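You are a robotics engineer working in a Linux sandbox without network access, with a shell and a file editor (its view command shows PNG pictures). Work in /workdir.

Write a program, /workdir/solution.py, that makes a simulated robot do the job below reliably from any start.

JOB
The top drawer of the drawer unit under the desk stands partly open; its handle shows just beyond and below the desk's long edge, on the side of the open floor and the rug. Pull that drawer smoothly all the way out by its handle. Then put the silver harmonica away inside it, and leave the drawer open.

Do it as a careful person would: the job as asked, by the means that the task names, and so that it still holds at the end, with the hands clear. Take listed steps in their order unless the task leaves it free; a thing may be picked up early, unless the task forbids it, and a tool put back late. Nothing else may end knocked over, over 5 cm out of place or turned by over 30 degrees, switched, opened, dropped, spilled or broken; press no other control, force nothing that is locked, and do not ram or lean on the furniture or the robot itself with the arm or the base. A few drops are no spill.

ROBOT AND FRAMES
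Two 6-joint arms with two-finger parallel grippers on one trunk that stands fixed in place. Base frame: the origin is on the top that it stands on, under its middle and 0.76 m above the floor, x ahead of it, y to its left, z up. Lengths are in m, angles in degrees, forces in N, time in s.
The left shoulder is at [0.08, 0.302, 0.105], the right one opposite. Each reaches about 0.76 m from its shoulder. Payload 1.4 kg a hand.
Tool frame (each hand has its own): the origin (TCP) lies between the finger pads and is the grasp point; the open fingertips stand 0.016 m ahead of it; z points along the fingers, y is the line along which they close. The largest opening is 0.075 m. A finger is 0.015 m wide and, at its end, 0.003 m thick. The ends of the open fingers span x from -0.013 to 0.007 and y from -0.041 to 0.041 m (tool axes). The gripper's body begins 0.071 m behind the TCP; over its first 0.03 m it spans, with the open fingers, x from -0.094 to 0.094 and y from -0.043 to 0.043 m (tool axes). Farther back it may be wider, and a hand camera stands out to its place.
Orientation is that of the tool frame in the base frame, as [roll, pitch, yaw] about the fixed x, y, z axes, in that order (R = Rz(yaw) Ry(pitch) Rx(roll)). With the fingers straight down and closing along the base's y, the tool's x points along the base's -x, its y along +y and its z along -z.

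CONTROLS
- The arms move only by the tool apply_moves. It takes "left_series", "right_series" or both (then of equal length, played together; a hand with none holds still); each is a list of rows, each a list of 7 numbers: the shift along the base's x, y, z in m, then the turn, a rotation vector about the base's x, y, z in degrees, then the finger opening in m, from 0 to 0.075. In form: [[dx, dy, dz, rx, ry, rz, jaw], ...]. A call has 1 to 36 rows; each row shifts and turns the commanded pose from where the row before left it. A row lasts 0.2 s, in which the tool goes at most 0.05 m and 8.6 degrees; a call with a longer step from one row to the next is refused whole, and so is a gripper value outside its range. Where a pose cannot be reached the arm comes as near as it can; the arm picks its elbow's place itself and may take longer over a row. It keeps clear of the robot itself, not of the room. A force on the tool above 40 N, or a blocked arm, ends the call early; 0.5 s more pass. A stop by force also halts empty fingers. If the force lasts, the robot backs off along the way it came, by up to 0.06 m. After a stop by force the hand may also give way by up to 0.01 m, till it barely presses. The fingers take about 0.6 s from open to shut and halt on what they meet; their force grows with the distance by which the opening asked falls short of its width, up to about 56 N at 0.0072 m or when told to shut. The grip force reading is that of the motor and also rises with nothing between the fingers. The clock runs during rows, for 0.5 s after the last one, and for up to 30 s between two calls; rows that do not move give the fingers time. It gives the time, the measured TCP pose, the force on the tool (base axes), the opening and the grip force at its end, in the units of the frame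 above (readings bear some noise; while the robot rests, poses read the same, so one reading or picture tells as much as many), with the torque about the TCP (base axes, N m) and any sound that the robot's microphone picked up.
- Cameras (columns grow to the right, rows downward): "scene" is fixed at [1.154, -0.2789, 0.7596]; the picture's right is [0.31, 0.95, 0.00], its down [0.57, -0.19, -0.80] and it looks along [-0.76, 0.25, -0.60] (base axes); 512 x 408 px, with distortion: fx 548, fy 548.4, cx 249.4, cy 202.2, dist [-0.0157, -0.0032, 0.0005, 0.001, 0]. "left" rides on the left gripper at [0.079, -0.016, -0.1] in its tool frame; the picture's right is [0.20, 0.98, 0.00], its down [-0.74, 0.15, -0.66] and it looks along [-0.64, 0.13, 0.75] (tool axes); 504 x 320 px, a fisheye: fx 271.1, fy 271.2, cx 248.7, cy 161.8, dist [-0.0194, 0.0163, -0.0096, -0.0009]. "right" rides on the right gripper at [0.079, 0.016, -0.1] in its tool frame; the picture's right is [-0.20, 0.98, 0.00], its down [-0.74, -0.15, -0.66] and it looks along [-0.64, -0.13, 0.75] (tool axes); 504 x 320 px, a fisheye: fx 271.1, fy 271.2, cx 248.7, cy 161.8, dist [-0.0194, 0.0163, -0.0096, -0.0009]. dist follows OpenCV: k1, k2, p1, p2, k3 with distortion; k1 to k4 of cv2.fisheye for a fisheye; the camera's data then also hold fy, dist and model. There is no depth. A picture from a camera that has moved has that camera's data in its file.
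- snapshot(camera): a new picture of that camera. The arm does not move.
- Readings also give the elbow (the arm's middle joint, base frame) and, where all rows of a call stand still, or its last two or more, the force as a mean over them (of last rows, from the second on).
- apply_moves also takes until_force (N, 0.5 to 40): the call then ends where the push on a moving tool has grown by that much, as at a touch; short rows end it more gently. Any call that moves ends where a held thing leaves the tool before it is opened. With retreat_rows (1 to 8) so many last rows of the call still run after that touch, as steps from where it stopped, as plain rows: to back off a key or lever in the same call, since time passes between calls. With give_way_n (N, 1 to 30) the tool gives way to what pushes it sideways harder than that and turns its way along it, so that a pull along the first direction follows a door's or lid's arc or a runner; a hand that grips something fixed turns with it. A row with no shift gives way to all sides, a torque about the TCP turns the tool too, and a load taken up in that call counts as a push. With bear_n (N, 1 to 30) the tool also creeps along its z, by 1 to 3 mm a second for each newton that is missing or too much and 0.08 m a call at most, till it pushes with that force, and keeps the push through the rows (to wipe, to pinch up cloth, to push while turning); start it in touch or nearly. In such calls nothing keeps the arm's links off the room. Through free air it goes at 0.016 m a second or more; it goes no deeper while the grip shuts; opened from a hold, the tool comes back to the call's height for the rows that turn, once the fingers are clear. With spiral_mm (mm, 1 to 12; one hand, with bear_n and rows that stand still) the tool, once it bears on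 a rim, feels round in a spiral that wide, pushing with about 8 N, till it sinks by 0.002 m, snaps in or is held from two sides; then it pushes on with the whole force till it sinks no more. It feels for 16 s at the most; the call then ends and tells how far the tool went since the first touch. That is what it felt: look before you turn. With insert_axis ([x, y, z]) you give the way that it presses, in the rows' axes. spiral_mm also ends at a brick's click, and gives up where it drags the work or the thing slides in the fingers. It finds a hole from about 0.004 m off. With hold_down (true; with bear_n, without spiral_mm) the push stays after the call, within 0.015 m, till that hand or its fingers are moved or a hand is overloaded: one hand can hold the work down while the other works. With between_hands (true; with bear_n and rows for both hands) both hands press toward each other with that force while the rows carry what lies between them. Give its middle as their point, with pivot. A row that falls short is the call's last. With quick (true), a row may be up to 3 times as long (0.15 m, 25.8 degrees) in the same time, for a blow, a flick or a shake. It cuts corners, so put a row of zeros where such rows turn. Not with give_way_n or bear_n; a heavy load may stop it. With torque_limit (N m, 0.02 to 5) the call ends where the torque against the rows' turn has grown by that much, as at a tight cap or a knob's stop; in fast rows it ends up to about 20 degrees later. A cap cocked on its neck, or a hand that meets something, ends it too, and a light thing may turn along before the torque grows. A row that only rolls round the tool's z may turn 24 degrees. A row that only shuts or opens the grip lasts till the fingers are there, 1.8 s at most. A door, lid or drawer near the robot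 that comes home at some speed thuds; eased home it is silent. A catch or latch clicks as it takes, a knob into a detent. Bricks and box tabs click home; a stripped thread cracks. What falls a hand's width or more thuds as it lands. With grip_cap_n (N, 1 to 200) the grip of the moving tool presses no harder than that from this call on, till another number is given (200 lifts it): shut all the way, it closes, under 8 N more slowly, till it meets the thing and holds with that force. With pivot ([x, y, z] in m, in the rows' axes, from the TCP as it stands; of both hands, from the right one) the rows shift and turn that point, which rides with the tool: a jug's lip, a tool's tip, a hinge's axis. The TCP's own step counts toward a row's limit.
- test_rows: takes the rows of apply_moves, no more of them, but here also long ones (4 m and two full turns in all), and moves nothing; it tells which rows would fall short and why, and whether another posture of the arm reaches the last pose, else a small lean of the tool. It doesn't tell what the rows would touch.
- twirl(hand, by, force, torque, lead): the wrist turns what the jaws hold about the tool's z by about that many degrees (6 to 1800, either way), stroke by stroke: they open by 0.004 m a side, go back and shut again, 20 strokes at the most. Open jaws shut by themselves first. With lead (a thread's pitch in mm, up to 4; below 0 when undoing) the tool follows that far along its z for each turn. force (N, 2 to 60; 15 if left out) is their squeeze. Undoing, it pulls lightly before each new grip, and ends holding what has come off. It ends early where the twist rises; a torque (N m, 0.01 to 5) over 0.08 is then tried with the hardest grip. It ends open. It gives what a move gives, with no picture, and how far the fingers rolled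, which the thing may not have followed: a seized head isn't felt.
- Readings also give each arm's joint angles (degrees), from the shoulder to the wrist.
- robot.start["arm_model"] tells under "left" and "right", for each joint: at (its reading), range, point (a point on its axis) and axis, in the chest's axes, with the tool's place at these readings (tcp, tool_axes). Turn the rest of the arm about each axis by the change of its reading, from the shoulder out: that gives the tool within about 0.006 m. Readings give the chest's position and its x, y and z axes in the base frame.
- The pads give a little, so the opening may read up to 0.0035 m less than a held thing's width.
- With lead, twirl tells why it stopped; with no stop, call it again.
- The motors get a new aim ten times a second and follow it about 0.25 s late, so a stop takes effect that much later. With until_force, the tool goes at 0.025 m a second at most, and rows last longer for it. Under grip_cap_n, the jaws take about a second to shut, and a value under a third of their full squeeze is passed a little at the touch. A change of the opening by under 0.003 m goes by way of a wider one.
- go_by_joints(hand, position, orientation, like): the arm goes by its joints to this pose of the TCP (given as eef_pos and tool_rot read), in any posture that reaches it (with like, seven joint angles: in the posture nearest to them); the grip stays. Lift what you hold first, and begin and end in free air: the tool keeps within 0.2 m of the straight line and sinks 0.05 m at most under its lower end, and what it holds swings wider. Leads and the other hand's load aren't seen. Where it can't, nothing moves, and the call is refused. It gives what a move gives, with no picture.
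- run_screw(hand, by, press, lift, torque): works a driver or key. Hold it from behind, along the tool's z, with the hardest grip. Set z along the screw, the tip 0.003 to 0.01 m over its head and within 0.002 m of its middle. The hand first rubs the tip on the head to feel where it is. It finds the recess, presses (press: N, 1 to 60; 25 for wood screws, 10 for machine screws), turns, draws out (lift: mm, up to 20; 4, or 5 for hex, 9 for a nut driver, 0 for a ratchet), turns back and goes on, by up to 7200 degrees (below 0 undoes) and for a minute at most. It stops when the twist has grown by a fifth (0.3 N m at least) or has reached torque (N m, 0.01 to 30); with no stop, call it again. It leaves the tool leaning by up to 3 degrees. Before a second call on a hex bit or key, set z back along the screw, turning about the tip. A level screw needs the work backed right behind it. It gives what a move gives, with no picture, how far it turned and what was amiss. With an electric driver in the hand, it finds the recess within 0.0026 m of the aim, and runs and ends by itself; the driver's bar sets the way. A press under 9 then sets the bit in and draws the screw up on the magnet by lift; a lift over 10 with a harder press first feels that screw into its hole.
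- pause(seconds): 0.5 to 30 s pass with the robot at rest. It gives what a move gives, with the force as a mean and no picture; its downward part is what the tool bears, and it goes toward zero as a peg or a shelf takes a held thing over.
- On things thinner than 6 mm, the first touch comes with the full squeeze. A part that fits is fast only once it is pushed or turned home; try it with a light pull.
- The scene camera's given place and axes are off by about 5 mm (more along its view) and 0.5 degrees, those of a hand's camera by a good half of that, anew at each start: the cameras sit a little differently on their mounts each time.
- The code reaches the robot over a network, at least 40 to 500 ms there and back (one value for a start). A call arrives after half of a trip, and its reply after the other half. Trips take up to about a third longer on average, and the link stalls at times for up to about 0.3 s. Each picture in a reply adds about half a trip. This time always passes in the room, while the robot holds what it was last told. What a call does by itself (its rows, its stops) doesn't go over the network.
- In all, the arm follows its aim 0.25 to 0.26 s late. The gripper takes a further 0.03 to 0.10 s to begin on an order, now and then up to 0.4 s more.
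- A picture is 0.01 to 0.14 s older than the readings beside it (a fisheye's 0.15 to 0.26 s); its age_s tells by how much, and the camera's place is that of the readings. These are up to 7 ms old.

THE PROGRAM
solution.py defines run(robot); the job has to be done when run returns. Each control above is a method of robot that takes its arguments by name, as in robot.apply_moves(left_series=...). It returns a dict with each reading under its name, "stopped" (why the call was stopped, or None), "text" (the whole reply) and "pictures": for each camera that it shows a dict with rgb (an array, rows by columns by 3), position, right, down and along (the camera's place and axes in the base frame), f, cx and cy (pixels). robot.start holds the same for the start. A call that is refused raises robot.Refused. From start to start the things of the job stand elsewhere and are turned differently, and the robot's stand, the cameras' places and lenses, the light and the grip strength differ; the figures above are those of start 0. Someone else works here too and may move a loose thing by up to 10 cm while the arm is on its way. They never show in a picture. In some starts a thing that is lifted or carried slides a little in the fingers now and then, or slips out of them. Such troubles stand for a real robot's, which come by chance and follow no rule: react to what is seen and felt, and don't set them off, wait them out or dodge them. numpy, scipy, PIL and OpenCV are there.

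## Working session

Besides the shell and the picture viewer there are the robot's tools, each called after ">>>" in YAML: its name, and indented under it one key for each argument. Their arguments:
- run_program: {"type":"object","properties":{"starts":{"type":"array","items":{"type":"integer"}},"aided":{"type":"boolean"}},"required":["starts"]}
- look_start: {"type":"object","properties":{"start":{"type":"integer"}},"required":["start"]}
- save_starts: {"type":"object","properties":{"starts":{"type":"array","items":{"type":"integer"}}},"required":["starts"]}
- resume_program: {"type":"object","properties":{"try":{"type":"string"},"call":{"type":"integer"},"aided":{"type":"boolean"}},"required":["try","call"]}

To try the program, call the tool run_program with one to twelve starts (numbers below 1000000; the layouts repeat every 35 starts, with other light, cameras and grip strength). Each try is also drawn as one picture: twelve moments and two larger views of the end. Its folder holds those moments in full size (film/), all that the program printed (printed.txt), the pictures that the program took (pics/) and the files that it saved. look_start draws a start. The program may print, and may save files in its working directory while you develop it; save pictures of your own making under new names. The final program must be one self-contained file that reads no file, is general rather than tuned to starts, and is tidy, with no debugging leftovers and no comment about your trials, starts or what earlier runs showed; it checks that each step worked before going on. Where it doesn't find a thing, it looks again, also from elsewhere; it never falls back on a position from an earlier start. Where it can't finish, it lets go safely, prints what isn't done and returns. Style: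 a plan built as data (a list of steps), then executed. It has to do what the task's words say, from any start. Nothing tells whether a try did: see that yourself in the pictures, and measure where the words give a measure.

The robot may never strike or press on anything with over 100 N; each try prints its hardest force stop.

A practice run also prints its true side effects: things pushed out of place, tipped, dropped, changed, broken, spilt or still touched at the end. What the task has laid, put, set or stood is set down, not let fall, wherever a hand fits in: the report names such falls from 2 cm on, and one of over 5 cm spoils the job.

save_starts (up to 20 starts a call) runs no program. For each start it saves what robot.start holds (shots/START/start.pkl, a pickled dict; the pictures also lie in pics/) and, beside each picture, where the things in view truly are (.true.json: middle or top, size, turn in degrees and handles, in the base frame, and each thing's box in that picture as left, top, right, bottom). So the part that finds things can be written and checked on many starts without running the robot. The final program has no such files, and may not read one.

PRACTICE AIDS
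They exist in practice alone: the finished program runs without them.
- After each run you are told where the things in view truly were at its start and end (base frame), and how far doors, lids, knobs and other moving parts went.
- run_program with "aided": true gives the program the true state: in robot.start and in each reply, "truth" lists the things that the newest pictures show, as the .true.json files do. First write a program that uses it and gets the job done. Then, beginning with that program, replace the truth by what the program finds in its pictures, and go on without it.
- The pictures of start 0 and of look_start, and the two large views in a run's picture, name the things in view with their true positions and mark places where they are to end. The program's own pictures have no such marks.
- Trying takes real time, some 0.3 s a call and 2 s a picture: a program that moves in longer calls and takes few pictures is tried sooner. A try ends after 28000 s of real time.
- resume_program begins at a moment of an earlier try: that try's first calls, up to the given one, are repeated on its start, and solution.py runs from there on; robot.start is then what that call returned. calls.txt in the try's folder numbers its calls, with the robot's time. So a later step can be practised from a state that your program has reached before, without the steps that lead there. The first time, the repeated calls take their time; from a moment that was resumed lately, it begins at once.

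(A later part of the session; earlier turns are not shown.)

```bash
cd /workdir; cat dev/mk.sh; wc dev/src/*.py; cat dev/src/00_head.py dev/src/10_geom.py dev/src/20_arm.py dev/src/30_motion.py
```

```text
cd /workdir; (cat dev/src/*.py; for f in "$@"; do cat dev/$f; done) > solution.py; python3 -m py_compile solution.py
   33   198  1314 dev/src/00_head.py
   52   236  1861 dev/src/10_geom.py
  114   870  6639 dev/src/20_arm.py
  321  1971 16435 dev/src/30_motion.py
   99   534  4199 dev/src/40_camera.py
  206  1303 10841 dev/src/50_see.py
  432  2192 20424 dev/src/70_job.py
 1257  7304 61713 total
"""Pull the top drawer all the way out by its handle, then put the harmonica away in it.

The scene camera gives rough places and the left hand's camera exact ones. The left arm does the
work; the right one only makes room. Lengths are in m, angles in degrees, forces in N.
"""
import copy
from collections import Counter, namedtuple
from itertools import cycle

import cv2
import numpy as np
from scipy import ndimage
from scipy.sparse import coo_matrix
from scipy.sparse.csgraph import dijkstra
from scipy.spatial.transform import Rotation as Rot

# The harmonica: length, width, height.
HARMONICA = np.array([0.102, 0.028, 0.021])
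RIM = 0.0073                            # from its comb's middle to the rim of either cover

# The drawer, measured from the middle of its handle's bar. It slides along the base's x.
BAR_RADIUS, BAR_HALF, POST_Y = 0.006, 0.083, 0.064
FRONT_X, FRONT_THICK, FRONT_HALF, FRONT_TOP = -0.037, 0.016, 0.205, 0.055
INSIDE_X, INSIDE_HALF, FLOOR_Z = -0.068, 0.165, -0.026
HANDLE_Z = -0.244                       # in the base frame
DESK_EDGE_X = -0.15                     # the desk's edge is no nearer to the handle before the pull
DESK_CLUTTER, DRAWER_CLUTTER = 0.065, 0.025     # heights allowed for whatever else lies there


class Trouble(Exception):
    """A step did not work."""


# ---------------------------------------------------------------- geometry

X, Y, Z = np.eye(3)
DOWN = np.diag([-1.0, 1.0, -1.0])       # fingers straight down, closing along the base's y


def turn(axis, degrees):
    """Rotation matrices about a unit axis; the angle may be an array."""
    angle, cross = np.radians(degrees)[..., None, None], np.cross(np.eye(3), axis)
    return np.eye(3) + np.sin(angle) * cross + (1 - np.cos(angle)) * (cross @ cross)


def tool_axes(yaw, lean=0.0, side=0.0):
    """Fingers down, turned by yaw, leaning about the closing line and then sideways."""
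    return turn(Z, yaw) @ turn(Y, lean) @ turn(X, side) @ DOWN


def rotation_between(a, b):
    """Rotation vector in degrees (base axes) that takes orientation a to b."""
    return Rot.from_matrix(b @ np.swapaxes(a, -1, -2)).as_rotvec(degrees=True)


def direction(yaw):
    return turn(Z, yaw)[..., 0]


def span(middle, half, step):
    return middle + step * np.arange(-round(half / step), round(half / step) + 1)


def lattice(*axes):
    """All combinations of the values given for each coordinate."""
    return np.stack(np.meshgrid(*axes, indexing='ij'), -1).reshape(-1, len(axes)).astype(float)


def to_segment(points, a, b):
    d = b - a
    t = np.clip(((points - a) * d).sum(-1) / (d * d).sum(-1), 0, 1)
    return np.linalg.norm(points - a - t[..., None] * d, axis=-1)


def to_column(points, radius, top):
    """Distance to an upright cylinder that stands on the base's origin."""
    out = np.hypot(points[..., 0], points[..., 1]) - radius
    up = points[..., 2] - top
    return np.hypot(np.maximum(out, 0), np.maximum(up, 0)) + np.minimum(np.maximum(out, up), 0)


def to_box(points, low, high):
    d = np.maximum(np.asarray(low) - points, points - np.asarray(high))
    return np.linalg.norm(np.maximum(d, 0), axis=-1) + np.minimum(d.max(-1), 0)


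# ---------------------------------------------------------------- the arm's model

TRUNK_FOOT = [(0.053, 0.052), (0.040, 0.095), (0.026, 0.125)]       # columns: radius, top
MAST = (np.array([0.008, 0.0, 0.1]), np.array([-0.23, 0.0, 0.7]), 0.018)      # ends and radius
ARM_FOOT = np.array([0.037, 0.107, 0.06])       # half sizes of the box that the arm keeps out of, round its foot
ARM_FOOT_SLACK = 0.004                          # that box is mostly air
FINGER_BALL = 0.0125                            # balls up to this size belong to the fingers


def to_trunk(points):
    foot = [to_column(points, radius, top) for radius, top in TRUNK_FOOT]
    return np.min(foot + [to_segment(points, *MAST[:2]) - MAST[2]], 0)


def hand_balls(jaw):
    """Balls (x, y, z, radius in the tool frame) that cover the fingers, the gripper and its camera."""
    finger = [(0.002, 0.002, 0.012, 0.004), (-0.008, 0.002, 0.012, 0.004), (0.001, 0.003, 0.0, 0.006),
              (-0.016, 0.003, 0.0, 0.006), (0.0, 0.005, -0.018, 0.009), (-0.027, 0.005, -0.018, 0.009)]
    finger += [(x, 0.009, -0.038, 0.012) for x in (0.0, -0.022, -0.043)]
    finger += [(x, 0.012, -0.062, 0.015) for x in (0.0, -0.027, -0.054, -0.081)]
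    balls = [(x, side * (y + jaw / 2), z, r) for x, y, z, r in finger for side in (-1, 1)]
    balls += [(x, y, -0.083, 0.018) for x in (-0.014, -0.046, -0.078) for y in (-0.04, 0.0, 0.04)]
    balls += [(-0.044, 0.0, z, 0.031) for z in (-0.11, -0.14, -0.17)] + [(-0.08, 0.0, -0.11, 0.02)]
    balls += [(0.0, -0.005, -0.122, 0.013), (0.03, -0.009, -0.118, 0.013), (0.06, -0.013, -0.114, 0.013),
              (0.088, -0.018, -0.111, 0.021)]
    return np.array(balls)


class Arm:
    """Kinematics of one arm for whole arrays of postures."""
    JOINTS = [0, 1, 3, 4, 5, 6]

    def __init__(self, start, hand):
        model, chest = start['arm_model'][hand], np.array(start['chest position'])
        self.at = np.array(model['at'])[self.JOINTS]
        self.low, self.high = np.array(model['range'])[self.JOINTS].T
        self.points = np.array(model['point'])[self.JOINTS] + chest
        axes = np.array(model['axis'])[self.JOINTS]
        self.axes = axes / np.linalg.norm(axes, axis=1, keepdims=True)
        self.tcp = np.array(model['tcp']) + chest
        self.tool = Rot.from_matrix(np.array(model['tool_axes']).T).as_matrix()

    def forward(self, q):
        """TCP, tool axes, joint points and joint axes."""
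        q = np.asarray(q, float)
        R, t = np.broadcast_to(np.eye(3), q.shape[:-1] + (3, 3)), np.zeros(q.shape[:-1] + (3,))
        points, axes = [], []
        for i, (point, axis) in enumerate(zip(self.points, self.axes)):
            points.append(R @ point + t)
            axes.append(R @ axis)
            R = R @ turn(axis, q[..., i] - self.at[i])
            t = points[-1] - R @ point
        return R @ self.tcp + t, R @ self.tool, np.stack(points, -2), np.stack(axes, -2)

    def seed(self, p, R):
        """A posture with the arm turned towards the wrist and the hand rolled about right."""
        def heading(v):
            return np.degrees(np.arctan2(v[..., 1], v[..., 0]))
        wrist = p + R @ (self.tool.T @ (self.points[5] - self.tcp))
        towards = heading(wrist - self.points[0])
        q = np.tile([0.0, 30.0, 110.0, 40.0, 90.0, 0.0], p.shape[:-1] + (1,))
        q[..., 0] = towards * self.axes[0, 2]
        q[..., 5] = ((heading(R[..., 1]) - 90 - towards + 180) % 360 - 180) * np.sign(self.axes[5, 2])
        return np.clip(q, self.low, self.high)

    def inverse(self, p, R, near=None):
        """Postures for tool poses, and which of them are reached."""
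        p = np.asarray(p, float)
        q = self.seed(p, R) if near is None else np.broadcast_to(near, p.shape[:-1] + (6,)).astype(float)
        for _ in range(25):
            tcp, tool, points, axes = self.forward(q)
            miss = np.concatenate([p - tcp, 0.2 * np.radians(rotation_between(tool, R))], -1)
            J = np.concatenate([np.cross(axes, tcp[..., None, :] - points), 0.2 * axes], -1)
            step = np.degrees(np.linalg.solve(J @ np.swapaxes(J, -1, -2) + 2e-5 * np.eye(6), J @ miss[..., None])[..., 0])
            if np.abs(step).max() < 0.01:
                break
            q = q + step * np.minimum(1, 25 / (np.abs(step).max(-1, keepdims=True) + 1e-9))
        reached = (np.linalg.norm(miss, axis=-1) < 5e-4) & (self.margin(q) > 0)
        return q, reached

    def margin(self, q):
        """Degrees to the nearest joint limit."""
        return np.minimum(q - self.low, self.high - q).min(-1)

    def balls(self, q, local):
        """Centres and radii of the hand's balls and the wrist's, with the joint points and axes."""
        tcp, tool, points, axes = self.forward(q)
        hand = tcp[..., None, :] + local[:, :3] @ np.swapaxes(tool, -1, -2)
        pitch, motor, across = points[..., 3, :], points[..., 4, :], axes[..., 3, :]
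        out = axes[..., 4, :] * np.sign(self.axes[4] @ (self.points[4] - self.points[3]))
        wrist = np.stack([motor + 0.008 * out, motor + 0.034 * out, (motor + pitch) / 2 + 0.02 * out,
                          pitch + 0.014 * across, pitch - 0.014 * across], -2)
        radii = np.r_[local[:, 3], 0.035, 0.036, 0.03, 0.037, 0.037]
        return np.concatenate([hand, wrist], -2), radii, points, axes

    def gaps(self, q, local, room, at_work=False):
        """Each ball's gap to the robot's own body and to the room. At work the fingers may reach the surface.

        Gaps that are only roughly known, as those of the hand where it truly is, count less sharply."""
        centres, radii, points, axes = self.balls(q, local)
        shoulder, elbow, across = points[..., 1:2, :], points[..., 2:3, :], axes[..., 1:2, :]
        foot = self.points[0] * [1, 1, 0]
        known = [to_trunk(centres), to_segment(centres, shoulder, elbow) - 0.03,
                 to_segment(centres, shoulder - 0.014 * across, shoulder + 0.014 * across) - 0.043,
                 room.to_furniture(centres + 0.045 * at_work * (radii <= FINGER_BALL)[:, None] * Z)]
        share = np.r_[np.minimum(1 + local[:, 2] / 0.3, 1), np.full(len(radii) - len(local), 0.3)]
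        truly = centres + share[:, None] * room.misreading
        rough = [to_trunk(truly)] + [clutter.distance(truly) for clutter in room.clutter.values()]
        air = to_box(centres, foot - ARM_FOOT, foot + ARM_FOOT) + ARM_FOOT_SLACK
        return np.min([np.min(known, 0) - radii, 0.012 + (np.min(rough, 0) - radii) / 2, 1.5 * (air - radii)], 0)

    def clearance(self, q, local, room, at_work=False):
        return self.gaps(q, local, room, at_work).min(-1)

# ---------------------------------------------------------------- moving a hand

class Hand:
    """One arm of the robot. Free moves start from the measured pose, so errors do not add up."""

    def __init__(self, robot, side):
        self.robot, self.side, self.reading = robot, side, robot.start
        self.arm = Arm(robot.start, side)
        self.jaw = min(self.width, 0.075)
        self.mount_fit = np.zeros(len(MOUNT_ERRORS))

    @property
    def position(self):
        return np.array(self.reading[self.side + '_eef_pos'])

    @property
    def axes(self):
        return Rot.from_euler('xyz', self.reading[self.side + '_tool_rot'], degrees=True).as_matrix()

    @property
    def posture(self):
        return np.array(self.reading[self.side + '_joint angles'])[Arm.JOINTS]

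    @property
    def width(self):
        return self.reading[self.side + '_grip_width']

    def rows(self, positions, axes):
        """Rows that lead through a list of poses."""
        steps = np.c_[np.diff(positions, axis=0), rotation_between(axes[:-1], axes[1:])]
        return np.c_[steps, np.full(len(steps), self.jaw)]

    def batches(self, rows):
        return [{self.side + '_series': part.tolist()} for part in np.array_split(rows, -(-len(rows) // 36))]

    def play(self, rows, **options):
        """Runs rows; tells why they were stopped, or None."""
        for batch in self.batches(rows):
            self.reading = self.robot.apply_moves(**batch, **options)
            if self.reading['stopped']:
                return self.reading['stopped']
        return None

    def line(self, shift, spin, step):
        """Rows for a straight move that starts and ends gently."""
        shift, spin = np.asarray(shift, float), np.asarray(spin, float)
        share = eased(max(np.linalg.norm(shift) / step, np.linalg.norm(spin) / min(7.0, 300 * step)))
        return np.c_[np.diff(share)[:, None] * np.r_[shift, spin], np.full(len(share) - 1, self.jaw)]

    def shift(self, shift, spin=(0, 0, 0), step=0.015, **options):
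        """Moves the commanded pose by this much, whatever the hand bears against."""
        return self.play(self.line(shift, spin, step), **options)

    def move(self, position, axes=None, step=0.015):
        """Goes straight to a pose through free air."""
        axes = self.axes if axes is None else axes
        for _ in range(3):
            stopped = self.shift(position - self.position, rotation_between(self.axes, axes), step)
            if stopped:
                raise Trouble(f'the {self.side} arm was stopped ({stopped})')
            if np.linalg.norm(position - self.position) < 0.005:
                return
        if np.linalg.norm(position - self.position) > 0.012:
            raise Trouble(f'the {self.side} arm did not get to where it should')

    def set_jaw(self, width, force=None):
        self.jaw = width
        self.play(np.array([[0, 0, 0, 0, 0, 0, width]] * 3), **({'grip_cap_n': force} if force else {}))

    def look(self):
        """A picture from the hand's camera, with the error of its mount taken out at the fingertips."""
        camera = Camera(self.robot.snapshot(camera=self.side)['pictures'][self.side])
        self.mount_fit += fingertip_fit(camera, self)
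        camera.position += camera.axes @ MOUNT_ERRORS[self.mount_fit.argmax()]
        return camera.without(finger_bodies(self), 3)

    def route_rows(self, route, step):
        """Rows along a chain of postures."""
        fine = np.vstack([np.linspace(a, b, 40, endpoint=False) for a, b in zip(route, route[1:])] + [route[-1]])
        tcp, tool, _, _ = self.arm.forward(fine)
        effort = np.maximum(np.linalg.norm(np.diff(tcp, axis=0), axis=1) / step,
                            np.linalg.norm(rotation_between(tool[:-1], tool[1:]), axis=1) / min(7.0, 300 * step))
        done = np.r_[0, np.cumsum(effort + 1e-9)]
        at = eased(done[-1]) * done[-1]
        tcp, tool, _, _ = self.arm.forward(np.stack([np.interp(at, done, joint) for joint in fine.T], -1))
        return self.rows(tcp, tool)

    def allows(self, rows):
        """Whether the robot's own check lets the arm follow these rows."""
        if len(rows) > 36:
            groups = np.array_split(rows, 36)
            spins = [Rot.from_rotvec(group[:, 3:6], degrees=True) for group in groups]
            rows = np.array([[*group[:, :3].sum(0), *chained(spin).as_rotvec(degrees=True), group[-1, 6]]
                             for group, spin in zip(groups, spins)])
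        return 'fall short' not in self.robot.test_rows(**self.batches(rows)[0])['text']

    def travel(self, position, axes, room, grasp=None, step=0.02):
        """Goes to a pose round the robot's body and what is known of the room, with the harmonica if a grasp is given."""
        posture, reached = self.arm.inverse(position, axes)
        if not reached:
            raise Trouble('a pose is out of reach')
        balls = loaded_balls(grasp, HARMONICA[1]) if grasp else hand_balls(self.jaw)
        for route in routes(self.arm, self.posture, posture, balls, room, laden=bool(grasp)):
            rows = self.route_rows(route, step)
            if self.allows(rows):
                stopped = self.play(rows)
                if stopped:
                    raise Trouble(f'the {self.side} arm was stopped ({stopped})')
                if np.linalg.norm(position - self.position) > 0.005:
                    self.move(position, axes)
                return
        raise Trouble('there is no clear way for the arm')


def eased(rows):
    """Shares of a move after each row: soft start, the full rate in the middle, soft end."""
    count = int(np.ceil(rows)) + 2
    rate = np.minimum(1, np.minimum(np.arange(count) + 1, count - np.arange(count)) / 3)
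    return np.r_[0, np.cumsum(rate)] / rate.sum() if count > 4 else np.linspace(0, 1, count + 1)


def chained(turns):
    total = Rot.identity()
    for one in turns:
        total = one * total
    return total


# ---------------------------------------------------------------- planning

class Clutter:
    """Things of no known shape that lie in a level rectangle, from a mask over a camera's picture."""
    CELL = 0.004

    def __init__(self, camera, mask, low, high, height):
        self.corner, self.top = np.array(low[:2]), low[2] + height
        xs, ys = np.arange(low[0], high[0], self.CELL), np.arange(low[1], high[1], self.CELL)
        taken = camera.sample(mask.astype(float), lattice(xs, ys, low[2])).reshape(len(xs), -1) > 0.5
        patches = ndimage.label(ndimage.binary_opening(taken, np.ones((2, 2))))[0]
        taken = (patches > 0) & (np.bincount(patches.ravel())[patches] >= 25)
        self.free = ndimage.distance_transform_edt(~taken) if taken.any() else np.full(taken.shape, np.inf)

    def distance(self, points):
        at = (points[..., :2] - self.corner) / self.CELL
        cell = np.clip(np.rint(at).astype(int), 0, np.array(self.free.shape) - 1)
        across = np.hypot(self.free[cell[..., 0], cell[..., 1]], np.linalg.norm(at - cell, axis=-1))
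        return np.hypot(across * self.CELL, np.maximum(points[..., 2] - self.top, 0))


class Room:
    """What the left arm has to keep clear of."""

    def __init__(self):
        self.desk_edge, self.handle, self.clutter = np.inf, None, {}
        self.misreading = np.zeros(3)       # from where the fingertips are read to where they are

    def put_drawer(self, handle):
        self.desk_edge, self.handle = min(self.desk_edge, handle[0] + DESK_EDGE_X), np.array(handle)

    def to_furniture(self, points):
        desk = to_box(points, (-2, -2, -0.05), (self.desk_edge, 2, 0.0))
        if self.handle is None:
            return desk
        outside = to_box(points - self.handle, (-1, -FRONT_HALF, -1), (0, FRONT_HALF, FRONT_TOP))
        inside = to_box(points - self.handle, (-2, -INSIDE_HALF, FLOOR_Z), (INSIDE_X, INSIDE_HALF, 1))
        return np.minimum(desk, np.maximum(outside, -inside))

    def exposure(self, points):
        """How far places near or past the desk's edge are off the drawer's middle, so that the floor is under them."""
        near_edge = np.clip((points[..., 0] - self.desk_edge + 0.1) / 0.06, 0, 1)
        return near_edge * np.maximum(np.abs(points[..., 1] - self.handle[1]) - 0.025, 0)


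FOLDED = np.array([-20.0, 130.0, 68.0, 90.0])      # the middle joints with which the hand passes by the trunk
RANDOM = np.random.default_rng(0)


def routes(arm, start, goal, balls, room, laden):
    """Chains of postures from start to goal: the direct one if it is roomy, then those of random road maps.

    They keep low, and with a load over the desk and the drawer."""
    least = np.minimum(0.008, arm.gaps(np.array([start, goal]), balls, room).min(0) - 0.003)
    scale = np.array([1, 1, 1, 0.8, 0.7, 0.45])

    def cost(a, b, checks):
        q = a[:, None] + np.linspace(0, 1, checks)[:, None] * (b - a)[:, None]
        gaps = arm.gaps(q, balls, room)
        tcp, tool, _, _ = arm.forward(q)
        risk = (np.maximum(0.024 - gaps.min(2), 0) / 0.0028) ** 2
        if laden:
            risk += (room.exposure(tcp) / 0.025) ** 2 + (np.maximum(tcp[..., 2] - 0.075, 0) / 0.03) ** 2
        burden = risk + 3 * (1 + tool[..., 2, 2]) + 5 * np.maximum(tcp[..., 2], 0)
        length = np.linalg.norm((b - a) * scale, axis=1) + 1e-3
        return np.where((gaps > least).all((1, 2)), length * (1 + burden.mean(1)), np.inf), risk.max(1)

    def cheapest(nodes, i, j, checks):
        """Cheapest chain from the first node to the last over the edges i-j."""
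        parts = np.array_split(np.arange(len(i)), 1 + len(i) * checks // 8000)
        weights = np.concatenate([cost(nodes[i[part]], nodes[j[part]], checks)[0] for part in parts])
        free = np.isfinite(weights)
        graph = coo_matrix((weights[free] + 1, (i[free], j[free])), (len(nodes),) * 2)
        before = dijkstra(graph, False, len(nodes) - 1, return_predecessors=True)[1]
        chain = [0]
        while before[chain[-1]] >= 0:
            chain.append(before[chain[-1]])
        return nodes[chain] if len(chain) > 1 else None

    if cost(start[None], goal[None], 60)[1][0] < 0.5:
        yield [start, goal]
    for _ in range(5):
        nodes = start + np.clip(RANDOM.uniform(-0.2, 1.2, (2500, 1)), 0, 1) * (goal - start)
        nodes[:, 1:5] += np.clip(RANDOM.uniform(-0.5, 1.5, (2500, 1)), 0, 1) * (FOLDED - nodes[:, 1:5])
        nodes += RANDOM.normal(0, (10, 6, 6, 8, 8, 25), (2500, 6)) * RANDOM.uniform(0.4, 2, (2500, 1))
        nodes = nodes[arm.margin(nodes) > 3]
        nodes = np.vstack([start, nodes[(arm.gaps(nodes, balls, room) > least + 0.005).all(1)][:600], goal])
        near = np.argsort(np.linalg.norm((nodes[:, None] - nodes) * scale, axis=-1), axis=1)[:, 1:11]
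        pairs = np.unique(np.sort(np.c_[np.repeat(np.arange(len(nodes)), near.shape[1]), near.ravel()], axis=1), axis=0)
        chain = cheapest(nodes, *pairs.T, 8)
        if chain is not None:
            chain = np.vstack([np.linspace(a, b, 2, endpoint=False) for a, b in zip(chain, chain[1:])] + [goal])
            chain = cheapest(chain, *np.triu_indices(len(chain), 1), 40)
        if chain is not None:
            yield list(chain)


# A way to take the harmonica: turned half round or not, askew, leaning, tipped sideways, off its
# middle; the way back from it, as a lean from straight up; and the room between it and either finger.
Grasp = namedtuple('Grasp', 'flip skew lean side offset back play')
Lie = namedtuple('Lie', 'place yaw')        # the middle of the harmonica's underside, and the heading of its length
HOVER = 0.06
TIP_HEIGHT = 0.003
FULL_PLAY, LEAST_PLAY = 0.015, 0.01
RELEASE_JAW = 0.048


def grasp_pose(grasp, lie):
    """TCP and tool axes for a grasp; the fields of either argument may be arrays."""
    axes = tool_axes(lie.yaw + grasp.flip + grasp.skew, grasp.lean, grasp.side)
    between_tips = lie.place + np.expand_dims(grasp.offset, -1) * direction(lie.yaw)
    tcp = between_tips - axes @ np.array([-0.003, 0, 0.012])
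    lowest = (axes[..., 2, :] @ lattice((-0.013, 0.007), (-0.02, 0.02), 0.016).T).min(-1)
    tcp[..., 2] = lie.place[..., 2] + TIP_HEIGHT - lowest
    return tcp, axes


def way_back(grasp, lie):
    return -tool_axes(lie.yaw + grasp.flip + grasp.skew, grasp.back)[..., 2]


def opening(grasp):
    return HARMONICA[1] + 2 * grasp.play + 0.0005 * np.abs(grasp.skew)


def grasp_gaps(arm, grasp, lie, room, heights):
    """Least clearance at these heights on the way down for each grasp; negative where it is out of reach."""
    tcp, axes = grasp_pose(grasp, lie)
    gaps, jaws = np.full(len(tcp), np.inf), opening(grasp)
    q = None
    for height in heights:
        q, reached = arm.inverse(tcp + height * way_back(grasp, lie), axes, q)
        usable = reached & (arm.margin(q) > 3) & (q[:, 2] > 25)
        gaps[~usable] = -1
        for jaw in np.unique(jaws[usable]):
            some = usable & (jaws == jaw)
            gaps[some] = np.minimum(gaps[some], arm.clearance(q[some], hand_balls(jaw), room, at_work=True))
    return gaps


def grasp_costs(arm, grasp, lie, room, heights):
    """Square, upright grasps at the middle with room to spare cost least."""
    gaps = grasp_gaps(arm, grasp, lie, room, heights)
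    unsure = 0.0004 * np.maximum(-grasp.lean, 0)        # leaning that way, the hand's camera looks along the desk
    outermost = np.abs(grasp.offset) + HARMONICA[1] / 2 * np.abs(np.tan(np.radians(grasp.skew))) + unsure
    faults = [grasp.skew / 9, grasp.side / 6, np.maximum(grasp.lean / 26, -grasp.lean / 20), grasp.offset / 0.016, grasp.back / 40,
              (FULL_PLAY - grasp.play) / 0.003, np.maximum(outermost - 0.034, 0) / 0.004, np.maximum(0.026 - gaps, 0) / 0.0045]
    return np.where(gaps > 0.002, np.square(faults).sum(0), np.inf)


def ranked_grasps(arm, lie, room, present=None, loyalty=0.0):
    """The best grasps. The readings are off differently in each posture, so leaving the present one costs up to `loyalty`."""
    def costs(table, heights):
        change = 0 if present is None else np.linalg.norm((table - present) / (90, 40, 40, 40, 0.08, 200, 0.05), axis=1)
        return grasp_costs(arm, Grasp(*table.T), lie, room, heights) + loyalty * np.minimum(change, 1)
    table = lattice((0, 180), span(0, 32, 8), span(0, 44, 11), span(0, 14, 7), span(0, 0.04, 0.01), 0, LEAST_PLAY)
    table = table[np.argsort(costs(table, [0]))[:150]]
    table[:, 5] = table[:, 2] / 2
    table = (table[:, None] + lattice(0, 0, 0, 0, 0, (-20, 0, 20), (0, FULL_PLAY - LEAST_PLAY))).reshape(-1, 7)
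    cost = costs(table, [0, HOVER / 2, HOVER])
    return [Grasp(*table[i]) for i in np.argsort(cost)[:8] if np.isfinite(cost[i])]


def loaded_balls(grasp, jaw):
    """The hand's balls and those of the harmonica in it."""
    tcp, axes = grasp_pose(grasp, Lie(np.zeros(3), 0.0))
    along = lattice(span(0, 0.044, 0.022), 0, HARMONICA[2] / 2)
    return np.vstack([hand_balls(jaw), np.c_[(along - tcp) @ axes, np.full(len(along), 0.012)]])


def way_down(grasp, lie, room, level):
    """Places of the TCP from over the drawer's middle line, at a level, down to a lie in the drawer; and the tool's axes."""
    tcp, axes = grasp_pose(grasp, lie)
    return np.where((True, False, False), tcp, (0, room.handle[1], level)), tcp + 0.035 * Z, tcp, axes


def best_spot(arm, grasp, room, posture, level):
    """The roomiest lie in the drawer that the hand reaches from a level."""
    table = lattice(span(-0.24, 0.105, 0.015), span(0, 0.12, 0.015), FLOOR_Z, np.arange(0, 360, 15))
    table[:, :3] += room.handle
    balls, q = loaded_balls(grasp, RELEASE_JAW), None
    cost = np.square((table[:, :2] - room.handle[:2] - (-0.24, 0)) / (0.1, 0.05)).sum(1)
    for share in (None, 0, 0.2, 0.45, 0.7, 1):
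        high, low, tcp, axes = way_down(grasp, Lie(table[:, :3], table[:, 3]), room, level)
        q, reached = arm.inverse(tcp if share is None else low + share * (high - low), axes, q)
        crowding = (np.maximum(0.04 - arm.gaps(q, balls, room, at_work=True), 0) / 0.015) ** 2
        cost += np.where(reached & (q[:, 2] > 30), crowding.sum(1) + (np.maximum(20 - arm.margin(q), 0) / 8) ** 2, np.inf)
        best = np.argsort(cost + np.abs(q[:, 5] - posture[5]) / 45)[:500]
        table, q, cost = table[best], q[best], cost[best]
    if not np.isfinite(cost[0]):
        raise Trouble('no place in the drawer is in reach')
    return Lie(table[0, :3], table[0, 3])
```

```bash
cd /workdir; cat dev/src/40_camera.py dev/src/50_see.py
```

```text
# ---------------------------------------------------------------- cameras

class Camera:
    """A picture with the place and lens that took it."""

    def __init__(self, picture):
        self.rgb = picture['rgb']
        self.position = np.array(picture['position'], float)
        self.axes = Rot.from_matrix(np.array([picture[k] for k in ('right', 'down', 'along')], float).T).as_matrix()
        self.focal = np.array([picture['f'], picture.get('fy', picture['f'])])
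        self.centre = np.array([picture['cx'], picture['cy']])
        self.dist = np.array(picture['dist'], float)
        self.fisheye = picture['model'] == 'fisheye'
        self.hidden = np.zeros(self.rgb.shape[:2], bool)

    def project(self, points):
        x, y, z = np.moveaxis((np.asarray(points, float) - self.position) @ self.axes, -1, 0)
        k = self.dist
        if self.fisheye:
            r = np.hypot(x, y) + 1e-12
            angle = np.minimum(np.arctan2(r, z), 1.3)
            gain = angle * np.polyval([*k[::-1], 1], angle ** 2) / r
            u, v = x * gain, y * gain
        else:
            x, y = np.clip(np.array([x, y]) / np.maximum(z, 1e-3), -1.2, 1.2)
            rr = x * x + y * y
            gain = 1 + rr * (k[0] + rr * (k[1] + rr * k[4]))
            u = x * gain + 2 * k[2] * x * y + k[3] * (rr + 2 * x * x)
            v = y * gain + k[2] * (rr + 2 * y * y) + 2 * k[3] * x * y
        return np.stack([u, v], -1) * self.focal + self.centre

    def sample(self, image, points):
        """The image's values at these places, NaN outside the picture."""
        uv = self.project(points)
        return ndimage.map_coordinates(image, [uv[..., 1], uv[..., 0]], order=1, cval=np.nan)

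    def cover(self, bodies, margin=0):
        """The pixels that convex bodies, each given by its corners, take up."""
        mask = np.zeros(self.rgb.shape[:2], np.uint8)
        for corners in bodies:
            hull = cv2.convexHull(np.rint(self.project(corners)).astype(np.int32))
            cv2.fillConvexPoly(mask, hull, 1)
        return ndimage.distance_transform_edt(mask == 0) <= margin if mask.any() else mask > 0

    def without(self, bodies, margin=0):
        """The same picture with what these bodies hide left out of account."""
        camera = copy.copy(self)
        camera.hidden = self.hidden | self.cover(bodies, margin)
        return camera

    def visible(self, image):
        return np.where(self.hidden, np.nan, image)

    def colours(self):
        return np.moveaxis(cv2.GaussianBlur(self.rgb.astype(np.float32), (0, 0), 0.8) + 6, -1, 0)

    def light(self):
        return np.log(self.colours().mean(0))


def rod(a, b, radius):
    """Corners round a cylinder."""
    u, v = np.linalg.svd([np.subtract(b, a)])[2][1:]
    angles = np.linspace(0, 2 * np.pi, 16, endpoint=False)[:, None]
    rim = radius * (np.cos(angles) * u + np.sin(angles) * v)
    return np.vstack([a + rim, b + rim])


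def upright_bodies(arm):
    """The trunk and an arm's column."""
    foot = arm.points[0] * [1, 1, 0]
    return [rod(0 * Z, top * Z, radius) for radius, top in TRUNK_FOOT] + [rod(*MAST), rod(foot, foot + 0.07 * Z, 0.034)]


def foot_plate(arm):
    """The thin grey plate under an arm's column; things may lie on it."""
    return arm.points[0] * [1, 1, 0] + lattice((-0.036, 0.036), (-0.1, 0.1), 0)


def fixed_bodies(arm):
    return upright_bodies(arm) + [foot_plate(arm)]


def finger_bodies(hand):
    """The fingers and the gripper's front."""
    bodies = [lattice((-0.094, 0.012), (-0.06, 0, 0.06), (-0.1, -0.071))]
    for side in (-1, 1):
        tip = lattice((-0.013, 0.007), (0, 0.003), 0.016)
        root = lattice((-0.094, -0.04, 0.012), (0, 0.028), -0.071)
        bodies.append((np.vstack([tip, root]) + hand.width / 2 * Y) * [1, side, 1])
    return [hand.position + body @ hand.axes.T for body in bodies]


def arm_bodies(hand):
    """The links and the gripper, seen from afar."""
    joints = hand.arm.forward(hand.posture)[2]
    knots = [joints[0] * [1, 1, 0.8], *joints[1:5], hand.position - hand.axes @ (0.044, 0, 0.09)]
    return [rod(a - 0.1 * (b - a), b + 0.1 * (b - a), 0.046) for a, b in zip(knots, knots[1:])] + finger_bodies(hand)


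# ---------------------------------------------------------------- finding things

# Evidence for a thing: a feature image is read at groups of points that ride with the thing, and
# each group's mean counts with a weight. A point may have twins, whose readings `join` makes one.
Cue = namedtuple('Cue', 'feature points weight join', defaults=[None])
Fit = namedtuple('Fit', 'lie score')


def evidence(camera, cues, poses, least_seen):
    """The weighted evidence for poses (x, y, z, yaw). A group counts in full once that share of it is in view."""
    turned = np.swapaxes(turn(Z, poses[:, 3]), 1, 2)
    total = np.zeros(len(poses))
    for cue in cues:
        values = camera.sample(cue.feature, poses[:, None, :3] + np.reshape(cue.points, (-1, 3)) @ turned)
        if cue.join:
            values = cue.join(*np.split(values, 2, axis=1))
        seen = np.maximum(np.isfinite(values).sum(1), least_seen * values.shape[1])
        total += cue.weight * np.nansum(values, 1) / seen
    return total


def best_pose(score, poses, steps):
    """The best of a coarse set of poses, refined in x, y and yaw, and its score."""
    values = np.concatenate([score(part) for part in np.array_split(poses, 1 + len(poses) // 2000)])
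    poses = poses[np.argsort(-values)[:10]]
    around = lattice((-1, 0, 1), (-1, 0, 1), 0, (-1, 0, 1)) * (steps[0], steps[1], 0, steps[2])
    for scale in (0.6, 0.6, 0.3, 0.3, 0.15, 0.15):
        trials = poses[:, None] + scale * around
        values = score(trials.reshape(-1, 4)).reshape(len(poses), -1)
        poses = trials[np.arange(len(poses)), values.argmax(1)]
    return poses[values.max(1).argmax()], values.max()


def mirrored(points):
    return np.vstack([points, points * [1, -1, 1]])


def contrast(a, b):
    return np.tanh(np.abs(a - b) / 0.5)


MOUNT_ERRORS = lattice(span(0, 0.009, 0.0005), span(0, 0.009, 0.0005), 0)       # in the axes of a hand's camera


def fingertip_fit(camera, hand):
    """How well the outlines of the fingertips match the picture, for each of the MOUNT_ERRORS."""
    def rim(beyond):
        pad = np.array([(0.004, 0.0005, 0.015), (-0.01, 0.0005, 0.015), (-0.037, 0.0015, -0.021)]) - beyond * Y
        back = np.array([(0.005, 0.0038, 0.012), (0.007, 0.0086, -0.017)]) + beyond * Y
        points = np.vstack([np.linspace(*pad[:2], 4), np.linspace(*pad[1:], 6), np.linspace(*back, 10)])
        return hand.position + mirrored(points + hand.width / 2 * Y) @ hand.axes.T
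    cue = Cue(camera.light(), [rim(-0.001), rim(0.001)], 1.0, contrast)
    return evidence(camera, [cue], np.c_[-MOUNT_ERRORS @ camera.axes.T, np.zeros(len(MOUNT_ERRORS))], 1)


def silvery(camera):
    """1 for bare metal and the drawer's pale inside, 0 for the wooden floor and dark things."""
    red, _, blue = camera.colours()
    floor = np.percentile((blue / red)[red > np.median(red)], 12)
    return np.clip((blue - 1.12 * floor * red) / (1 - floor) / np.percentile(red, 75) / 0.6, 0, 1)


def locate_handle(camera, near=None):
    """The middle of the top drawer's bar, anywhere in front of the desk or near a place; None if it is not seen."""
    silver = camera.visible(silvery(camera))
    along, tips, post = span(0, 0.075, 0.006), (0.072, 0.076, 0.08), (-0.022, -0.018, -0.014)
    cues = [Cue(silver, lattice((-0.003, 0, 0.003), along, 0), 1.0),
            Cue(silver, lattice((0.012, 0.018), along, 0), -0.5),
            Cue(silver, lattice((-0.019, -0.013), span(0, 0.048, 0.006), 0), -0.7),
            Cue(silver, mirrored(lattice(0, tips, 0)), 0.2),
            Cue(silver, mirrored(lattice((-0.002, 0.002), (0.087, 0.092, 0.1), 0)), -0.3),
            Cue(silver, mirrored(lattice(post, span(POST_Y, 0.002, 0.002), 0)), 0.2),
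            Cue(silver, mirrored(lattice(post, (POST_Y - 0.01, POST_Y + 0.01), 0)), -0.2),
            Cue(silver, lattice((-0.13, -0.1, -0.075), span(0, 0.14, 0.035), 0.04), 0.6),
            Cue(silver, lattice(FRONT_X, span(0, 0.18, 0.03), (0.025, 0.04)), -0.6)]
    if near is None:
        poses = lattice(span(0.45, 0.25, 0.006), span(0.17, 0.3, 0.015), HANDLE_Z, 0)
    else:
        poses = lattice(span(near[0], 0.036, 0.003), span(near[1], 0.036, 0.006), HANDLE_Z, (-5, 0, 5))
    pose, score = best_pose(lambda trials: evidence(camera, cues, trials, 0.3), poses, (0.004, 0.008, 3))
    return pose[:3] if score > 0.9 else None


def locate_front(camera, near):
    """The bar's x beside a place on it, from the dark top of the drawer's front; None if that is not seen.

    The hand's camera sees that top from nearly straight above, so errors of its height and tilt hardly count."""
    def darker(inside, outside):
        return np.tanh((outside - inside) / 0.3)
    red, along = camera.visible(np.log(camera.colours()[0])), span(0, 0.06, 0.005)
    cues = [Cue(red, [lattice(edge - side * width, along, FRONT_TOP), lattice(edge + side * width, along, FRONT_TOP)], 0.25, darker)
            for edge, side in ((FRONT_X, 1), (FRONT_X - FRONT_THICK, -1)) for width in (0.001, 0.003)]
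    poses = lattice(span(near[0], 0.036, 0.001), near[1], near[2], span(0, 8, 2))
    pose, score = best_pose(lambda trials: evidence(camera, cues, trials, 0.5), poses, (0.001, 0, 1))
    return pose[0] if score > 0.55 else None


def tints(camera, surface):
    """How much redder and how much yellower each pixel is than a surface, given by points on it."""
    red, green, blue = np.log(camera.colours())
    on_surface = [camera.sample(camera.visible(tint), surface) for tint in (red - green, green - blue)]
    usual = [np.nanmedian(values) if np.isfinite(values).any() else 0.0 for values in on_surface]
    return red - green - usual[0], green - blue - usual[1]


def greyish(camera, desk):
    """1 for what is grey or olive on the reddish wood of the desk."""
    redder, yellower = tints(camera, desk)
    grey = np.clip((0.7 * np.minimum(yellower, 0.02) - redder - 0.03) / 0.07, 0, 1)
    return grey * ~ndimage.binary_dilation(0.7 * yellower - redder > 0.42, iterations=3)


def fine_detail(colours, size):
    return np.abs(cv2.GaussianBlur(colours, (0, 0), size) - cv2.GaussianBlur(colours, (0, 0), 2 * size)).max(-1)


def sharp(camera, floor):
    """1 for what lies on the drawer's even floor: things have sharp edges, shadows have soft ones."""
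    pixel = np.linalg.norm(floor.mean(0) - camera.position) / camera.focal[0]
    fine = max(0.001 / pixel, 0.6)
    detail = np.clip((fine_detail(np.log(camera.rgb + np.float32(12)), fine) - 0.015) / 0.025, 0, 1) * ~camera.hidden
    disc = cv2.getStructuringElement(cv2.MORPH_ELLIPSE, (int(0.012 / pixel) * 2 + 1,) * 2)
    return ndimage.minimum_filter(cv2.morphologyEx(detail, cv2.MORPH_CLOSE, disc), int(2 * fine) * 2 + 1)


def changed(camera, earlier):
    """1 for what differs from an earlier picture of the same fixed camera, soft shadows apart."""
    detail = np.clip((fine_detail(np.log((camera.rgb + 16.0) / (earlier.rgb + 16.0)), 0.75) - 0.03) / 0.04, 0, 1)
    return earlier.visible(ndimage.minimum_filter(ndimage.grey_closing(detail, 5), 2))


def sides(beyond, z, along=0.0):
    """Points so far outside the harmonica's long sides."""
    return mirrored(lattice(span(along, 0.044, 0.008), HARMONICA[1] / 2 + beyond, z))


def ends(beyond, z):
    return lattice(np.array([-1, 1]) * (HARMONICA[0] / 2 + beyond), span(0, 0.008, 0.004), z)


def outline(beyond, z):
    return np.vstack([sides(beyond, z), ends(beyond, z)])


def flat_cues(camera, unlike):
    """Lying flat, the harmonica is a solid bar with sharp, straight edges and bare surface round it."""
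    top, unlike = HARMONICA[2] - 0.003, camera.visible(unlike)
    light = camera.visible(camera.light())
    detail = camera.visible(np.tanh(fine_detail(np.log(camera.rgb + np.float32(12)), 1.0) / 0.06))
    return [Cue(unlike, lattice(span(0, 0.045, 0.009), (-0.009, 0, 0.009), top), 0.8),
            Cue(unlike, lattice(span(0, 0.045, 0.015), (-0.009, 0.009), 0.003), 0.5),
            Cue(unlike, ends(-0.005, top), 0.35),
            Cue(unlike, [sides(0.006, top), sides(0.006, 0)], -0.5, np.fmin),
            Cue(unlike, [ends(0.006, top), ends(0.006, 0)], -0.3, np.fmin),
            Cue(unlike, [outline(0.015, top), outline(0.015, 0)], -0.4, np.fmin),
            Cue(detail, outline(-0.001, top), 0.7),
            Cue(light, [sides(-0.003, top), sides(0.003, top)], 0.5, contrast),
            Cue(light, [sides(-0.003, 0.002), sides(0.003, 0.002)], 0.55, contrast),
            Cue(light, [sides(-0.003, top), sides(-0.008, top)], 0.3, contrast),
            Cue(light, [ends(-0.003, top), ends(0.003, top)], 0.35, contrast),
            Cue(light, [sides(-0.002, top, -0.003), sides(-0.002, top, 0.003)], -0.45, contrast),
            Cue(light, [outline(0.011, 0), outline(0.017, 0)], -0.4, contrast)]


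def on_edge_cues(camera, unlike):
    """On edge, its covers mirror the desk, and only their rims show, as two stripes."""
    rim, along = HARMONICA[1] - 0.003, span(0, 0.04, 0.008)
    soft = camera.visible(ndimage.gaussian_filter(np.nan_to_num(unlike), 1.2))
    return [Cue(soft, [lattice(along, -RIM, rim), lattice(along, RIM, rim)], 3.1, np.minimum),
            Cue(soft, lattice(along, 0, rim), -2.0),
            Cue(soft, mirrored(lattice(along, (0.014, 0.02), rim)), -1.4),
            Cue(soft, mirrored(lattice((-0.046, 0.046), RIM, rim)), 0.4),
            Cue(soft, mirrored(lattice((-0.062, -0.055, 0.055, 0.062), RIM, rim)), -0.8)]


def locate_harmonica(camera, unlike, places, doubt=lambda poses: 0.0):
    """The harmonica's best fit near the given places, and its score.

    `unlike` marks what is not the bare surface, and `doubt` tells what is taken off the score of poses."""
    yaws = np.arange(0, 180, 9)
    poses = np.c_[np.repeat(places, len(yaws), 0), np.tile(yaws, len(places))]
    fits = [best_pose(lambda trials: evidence(camera, cues, trials, 0.5) - doubt(trials), poses, (0.005, 0.005, 8))
            for cues in (flat_cues(camera, unlike), on_edge_cues(camera, unlike))]
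    pose, score = max(fits, key=lambda fit: fit[1])
    return Fit(Lie(pose[:3], pose[3]), score)


def best_of(*fits):
    return max(fits, key=lambda fit: fit.score)


def harmonica_body(lie):
    return lie.place + (lattice((-0.5, 0.5), (-0.5, 0.5), (0, 1)) * HARMONICA) @ turn(Z, lie.yaw).T


def aligned(camera, grey, arm):
    """The scene camera with its pointing error taken out at the robot's own fixed parts."""
    parts = camera.cover(fixed_bodies(arm))
    near = camera.cover([lattice((-0.06, 0.13), (-0.08, 0.28), (0, 0.05))])
    pattern = np.where(parts, 1.0, -1.0 * ndimage.binary_dilation(parts, iterations=4)) * near
    fit = cv2.matchTemplate(np.pad(grey - 0.5, 14).astype(np.float32), pattern.astype(np.float32), cv2.TM_CCORR)
    camera = copy.copy(camera)
    camera.centre = camera.centre + cv2.minMaxLoc(fit)[3] - 14
    return camera
```

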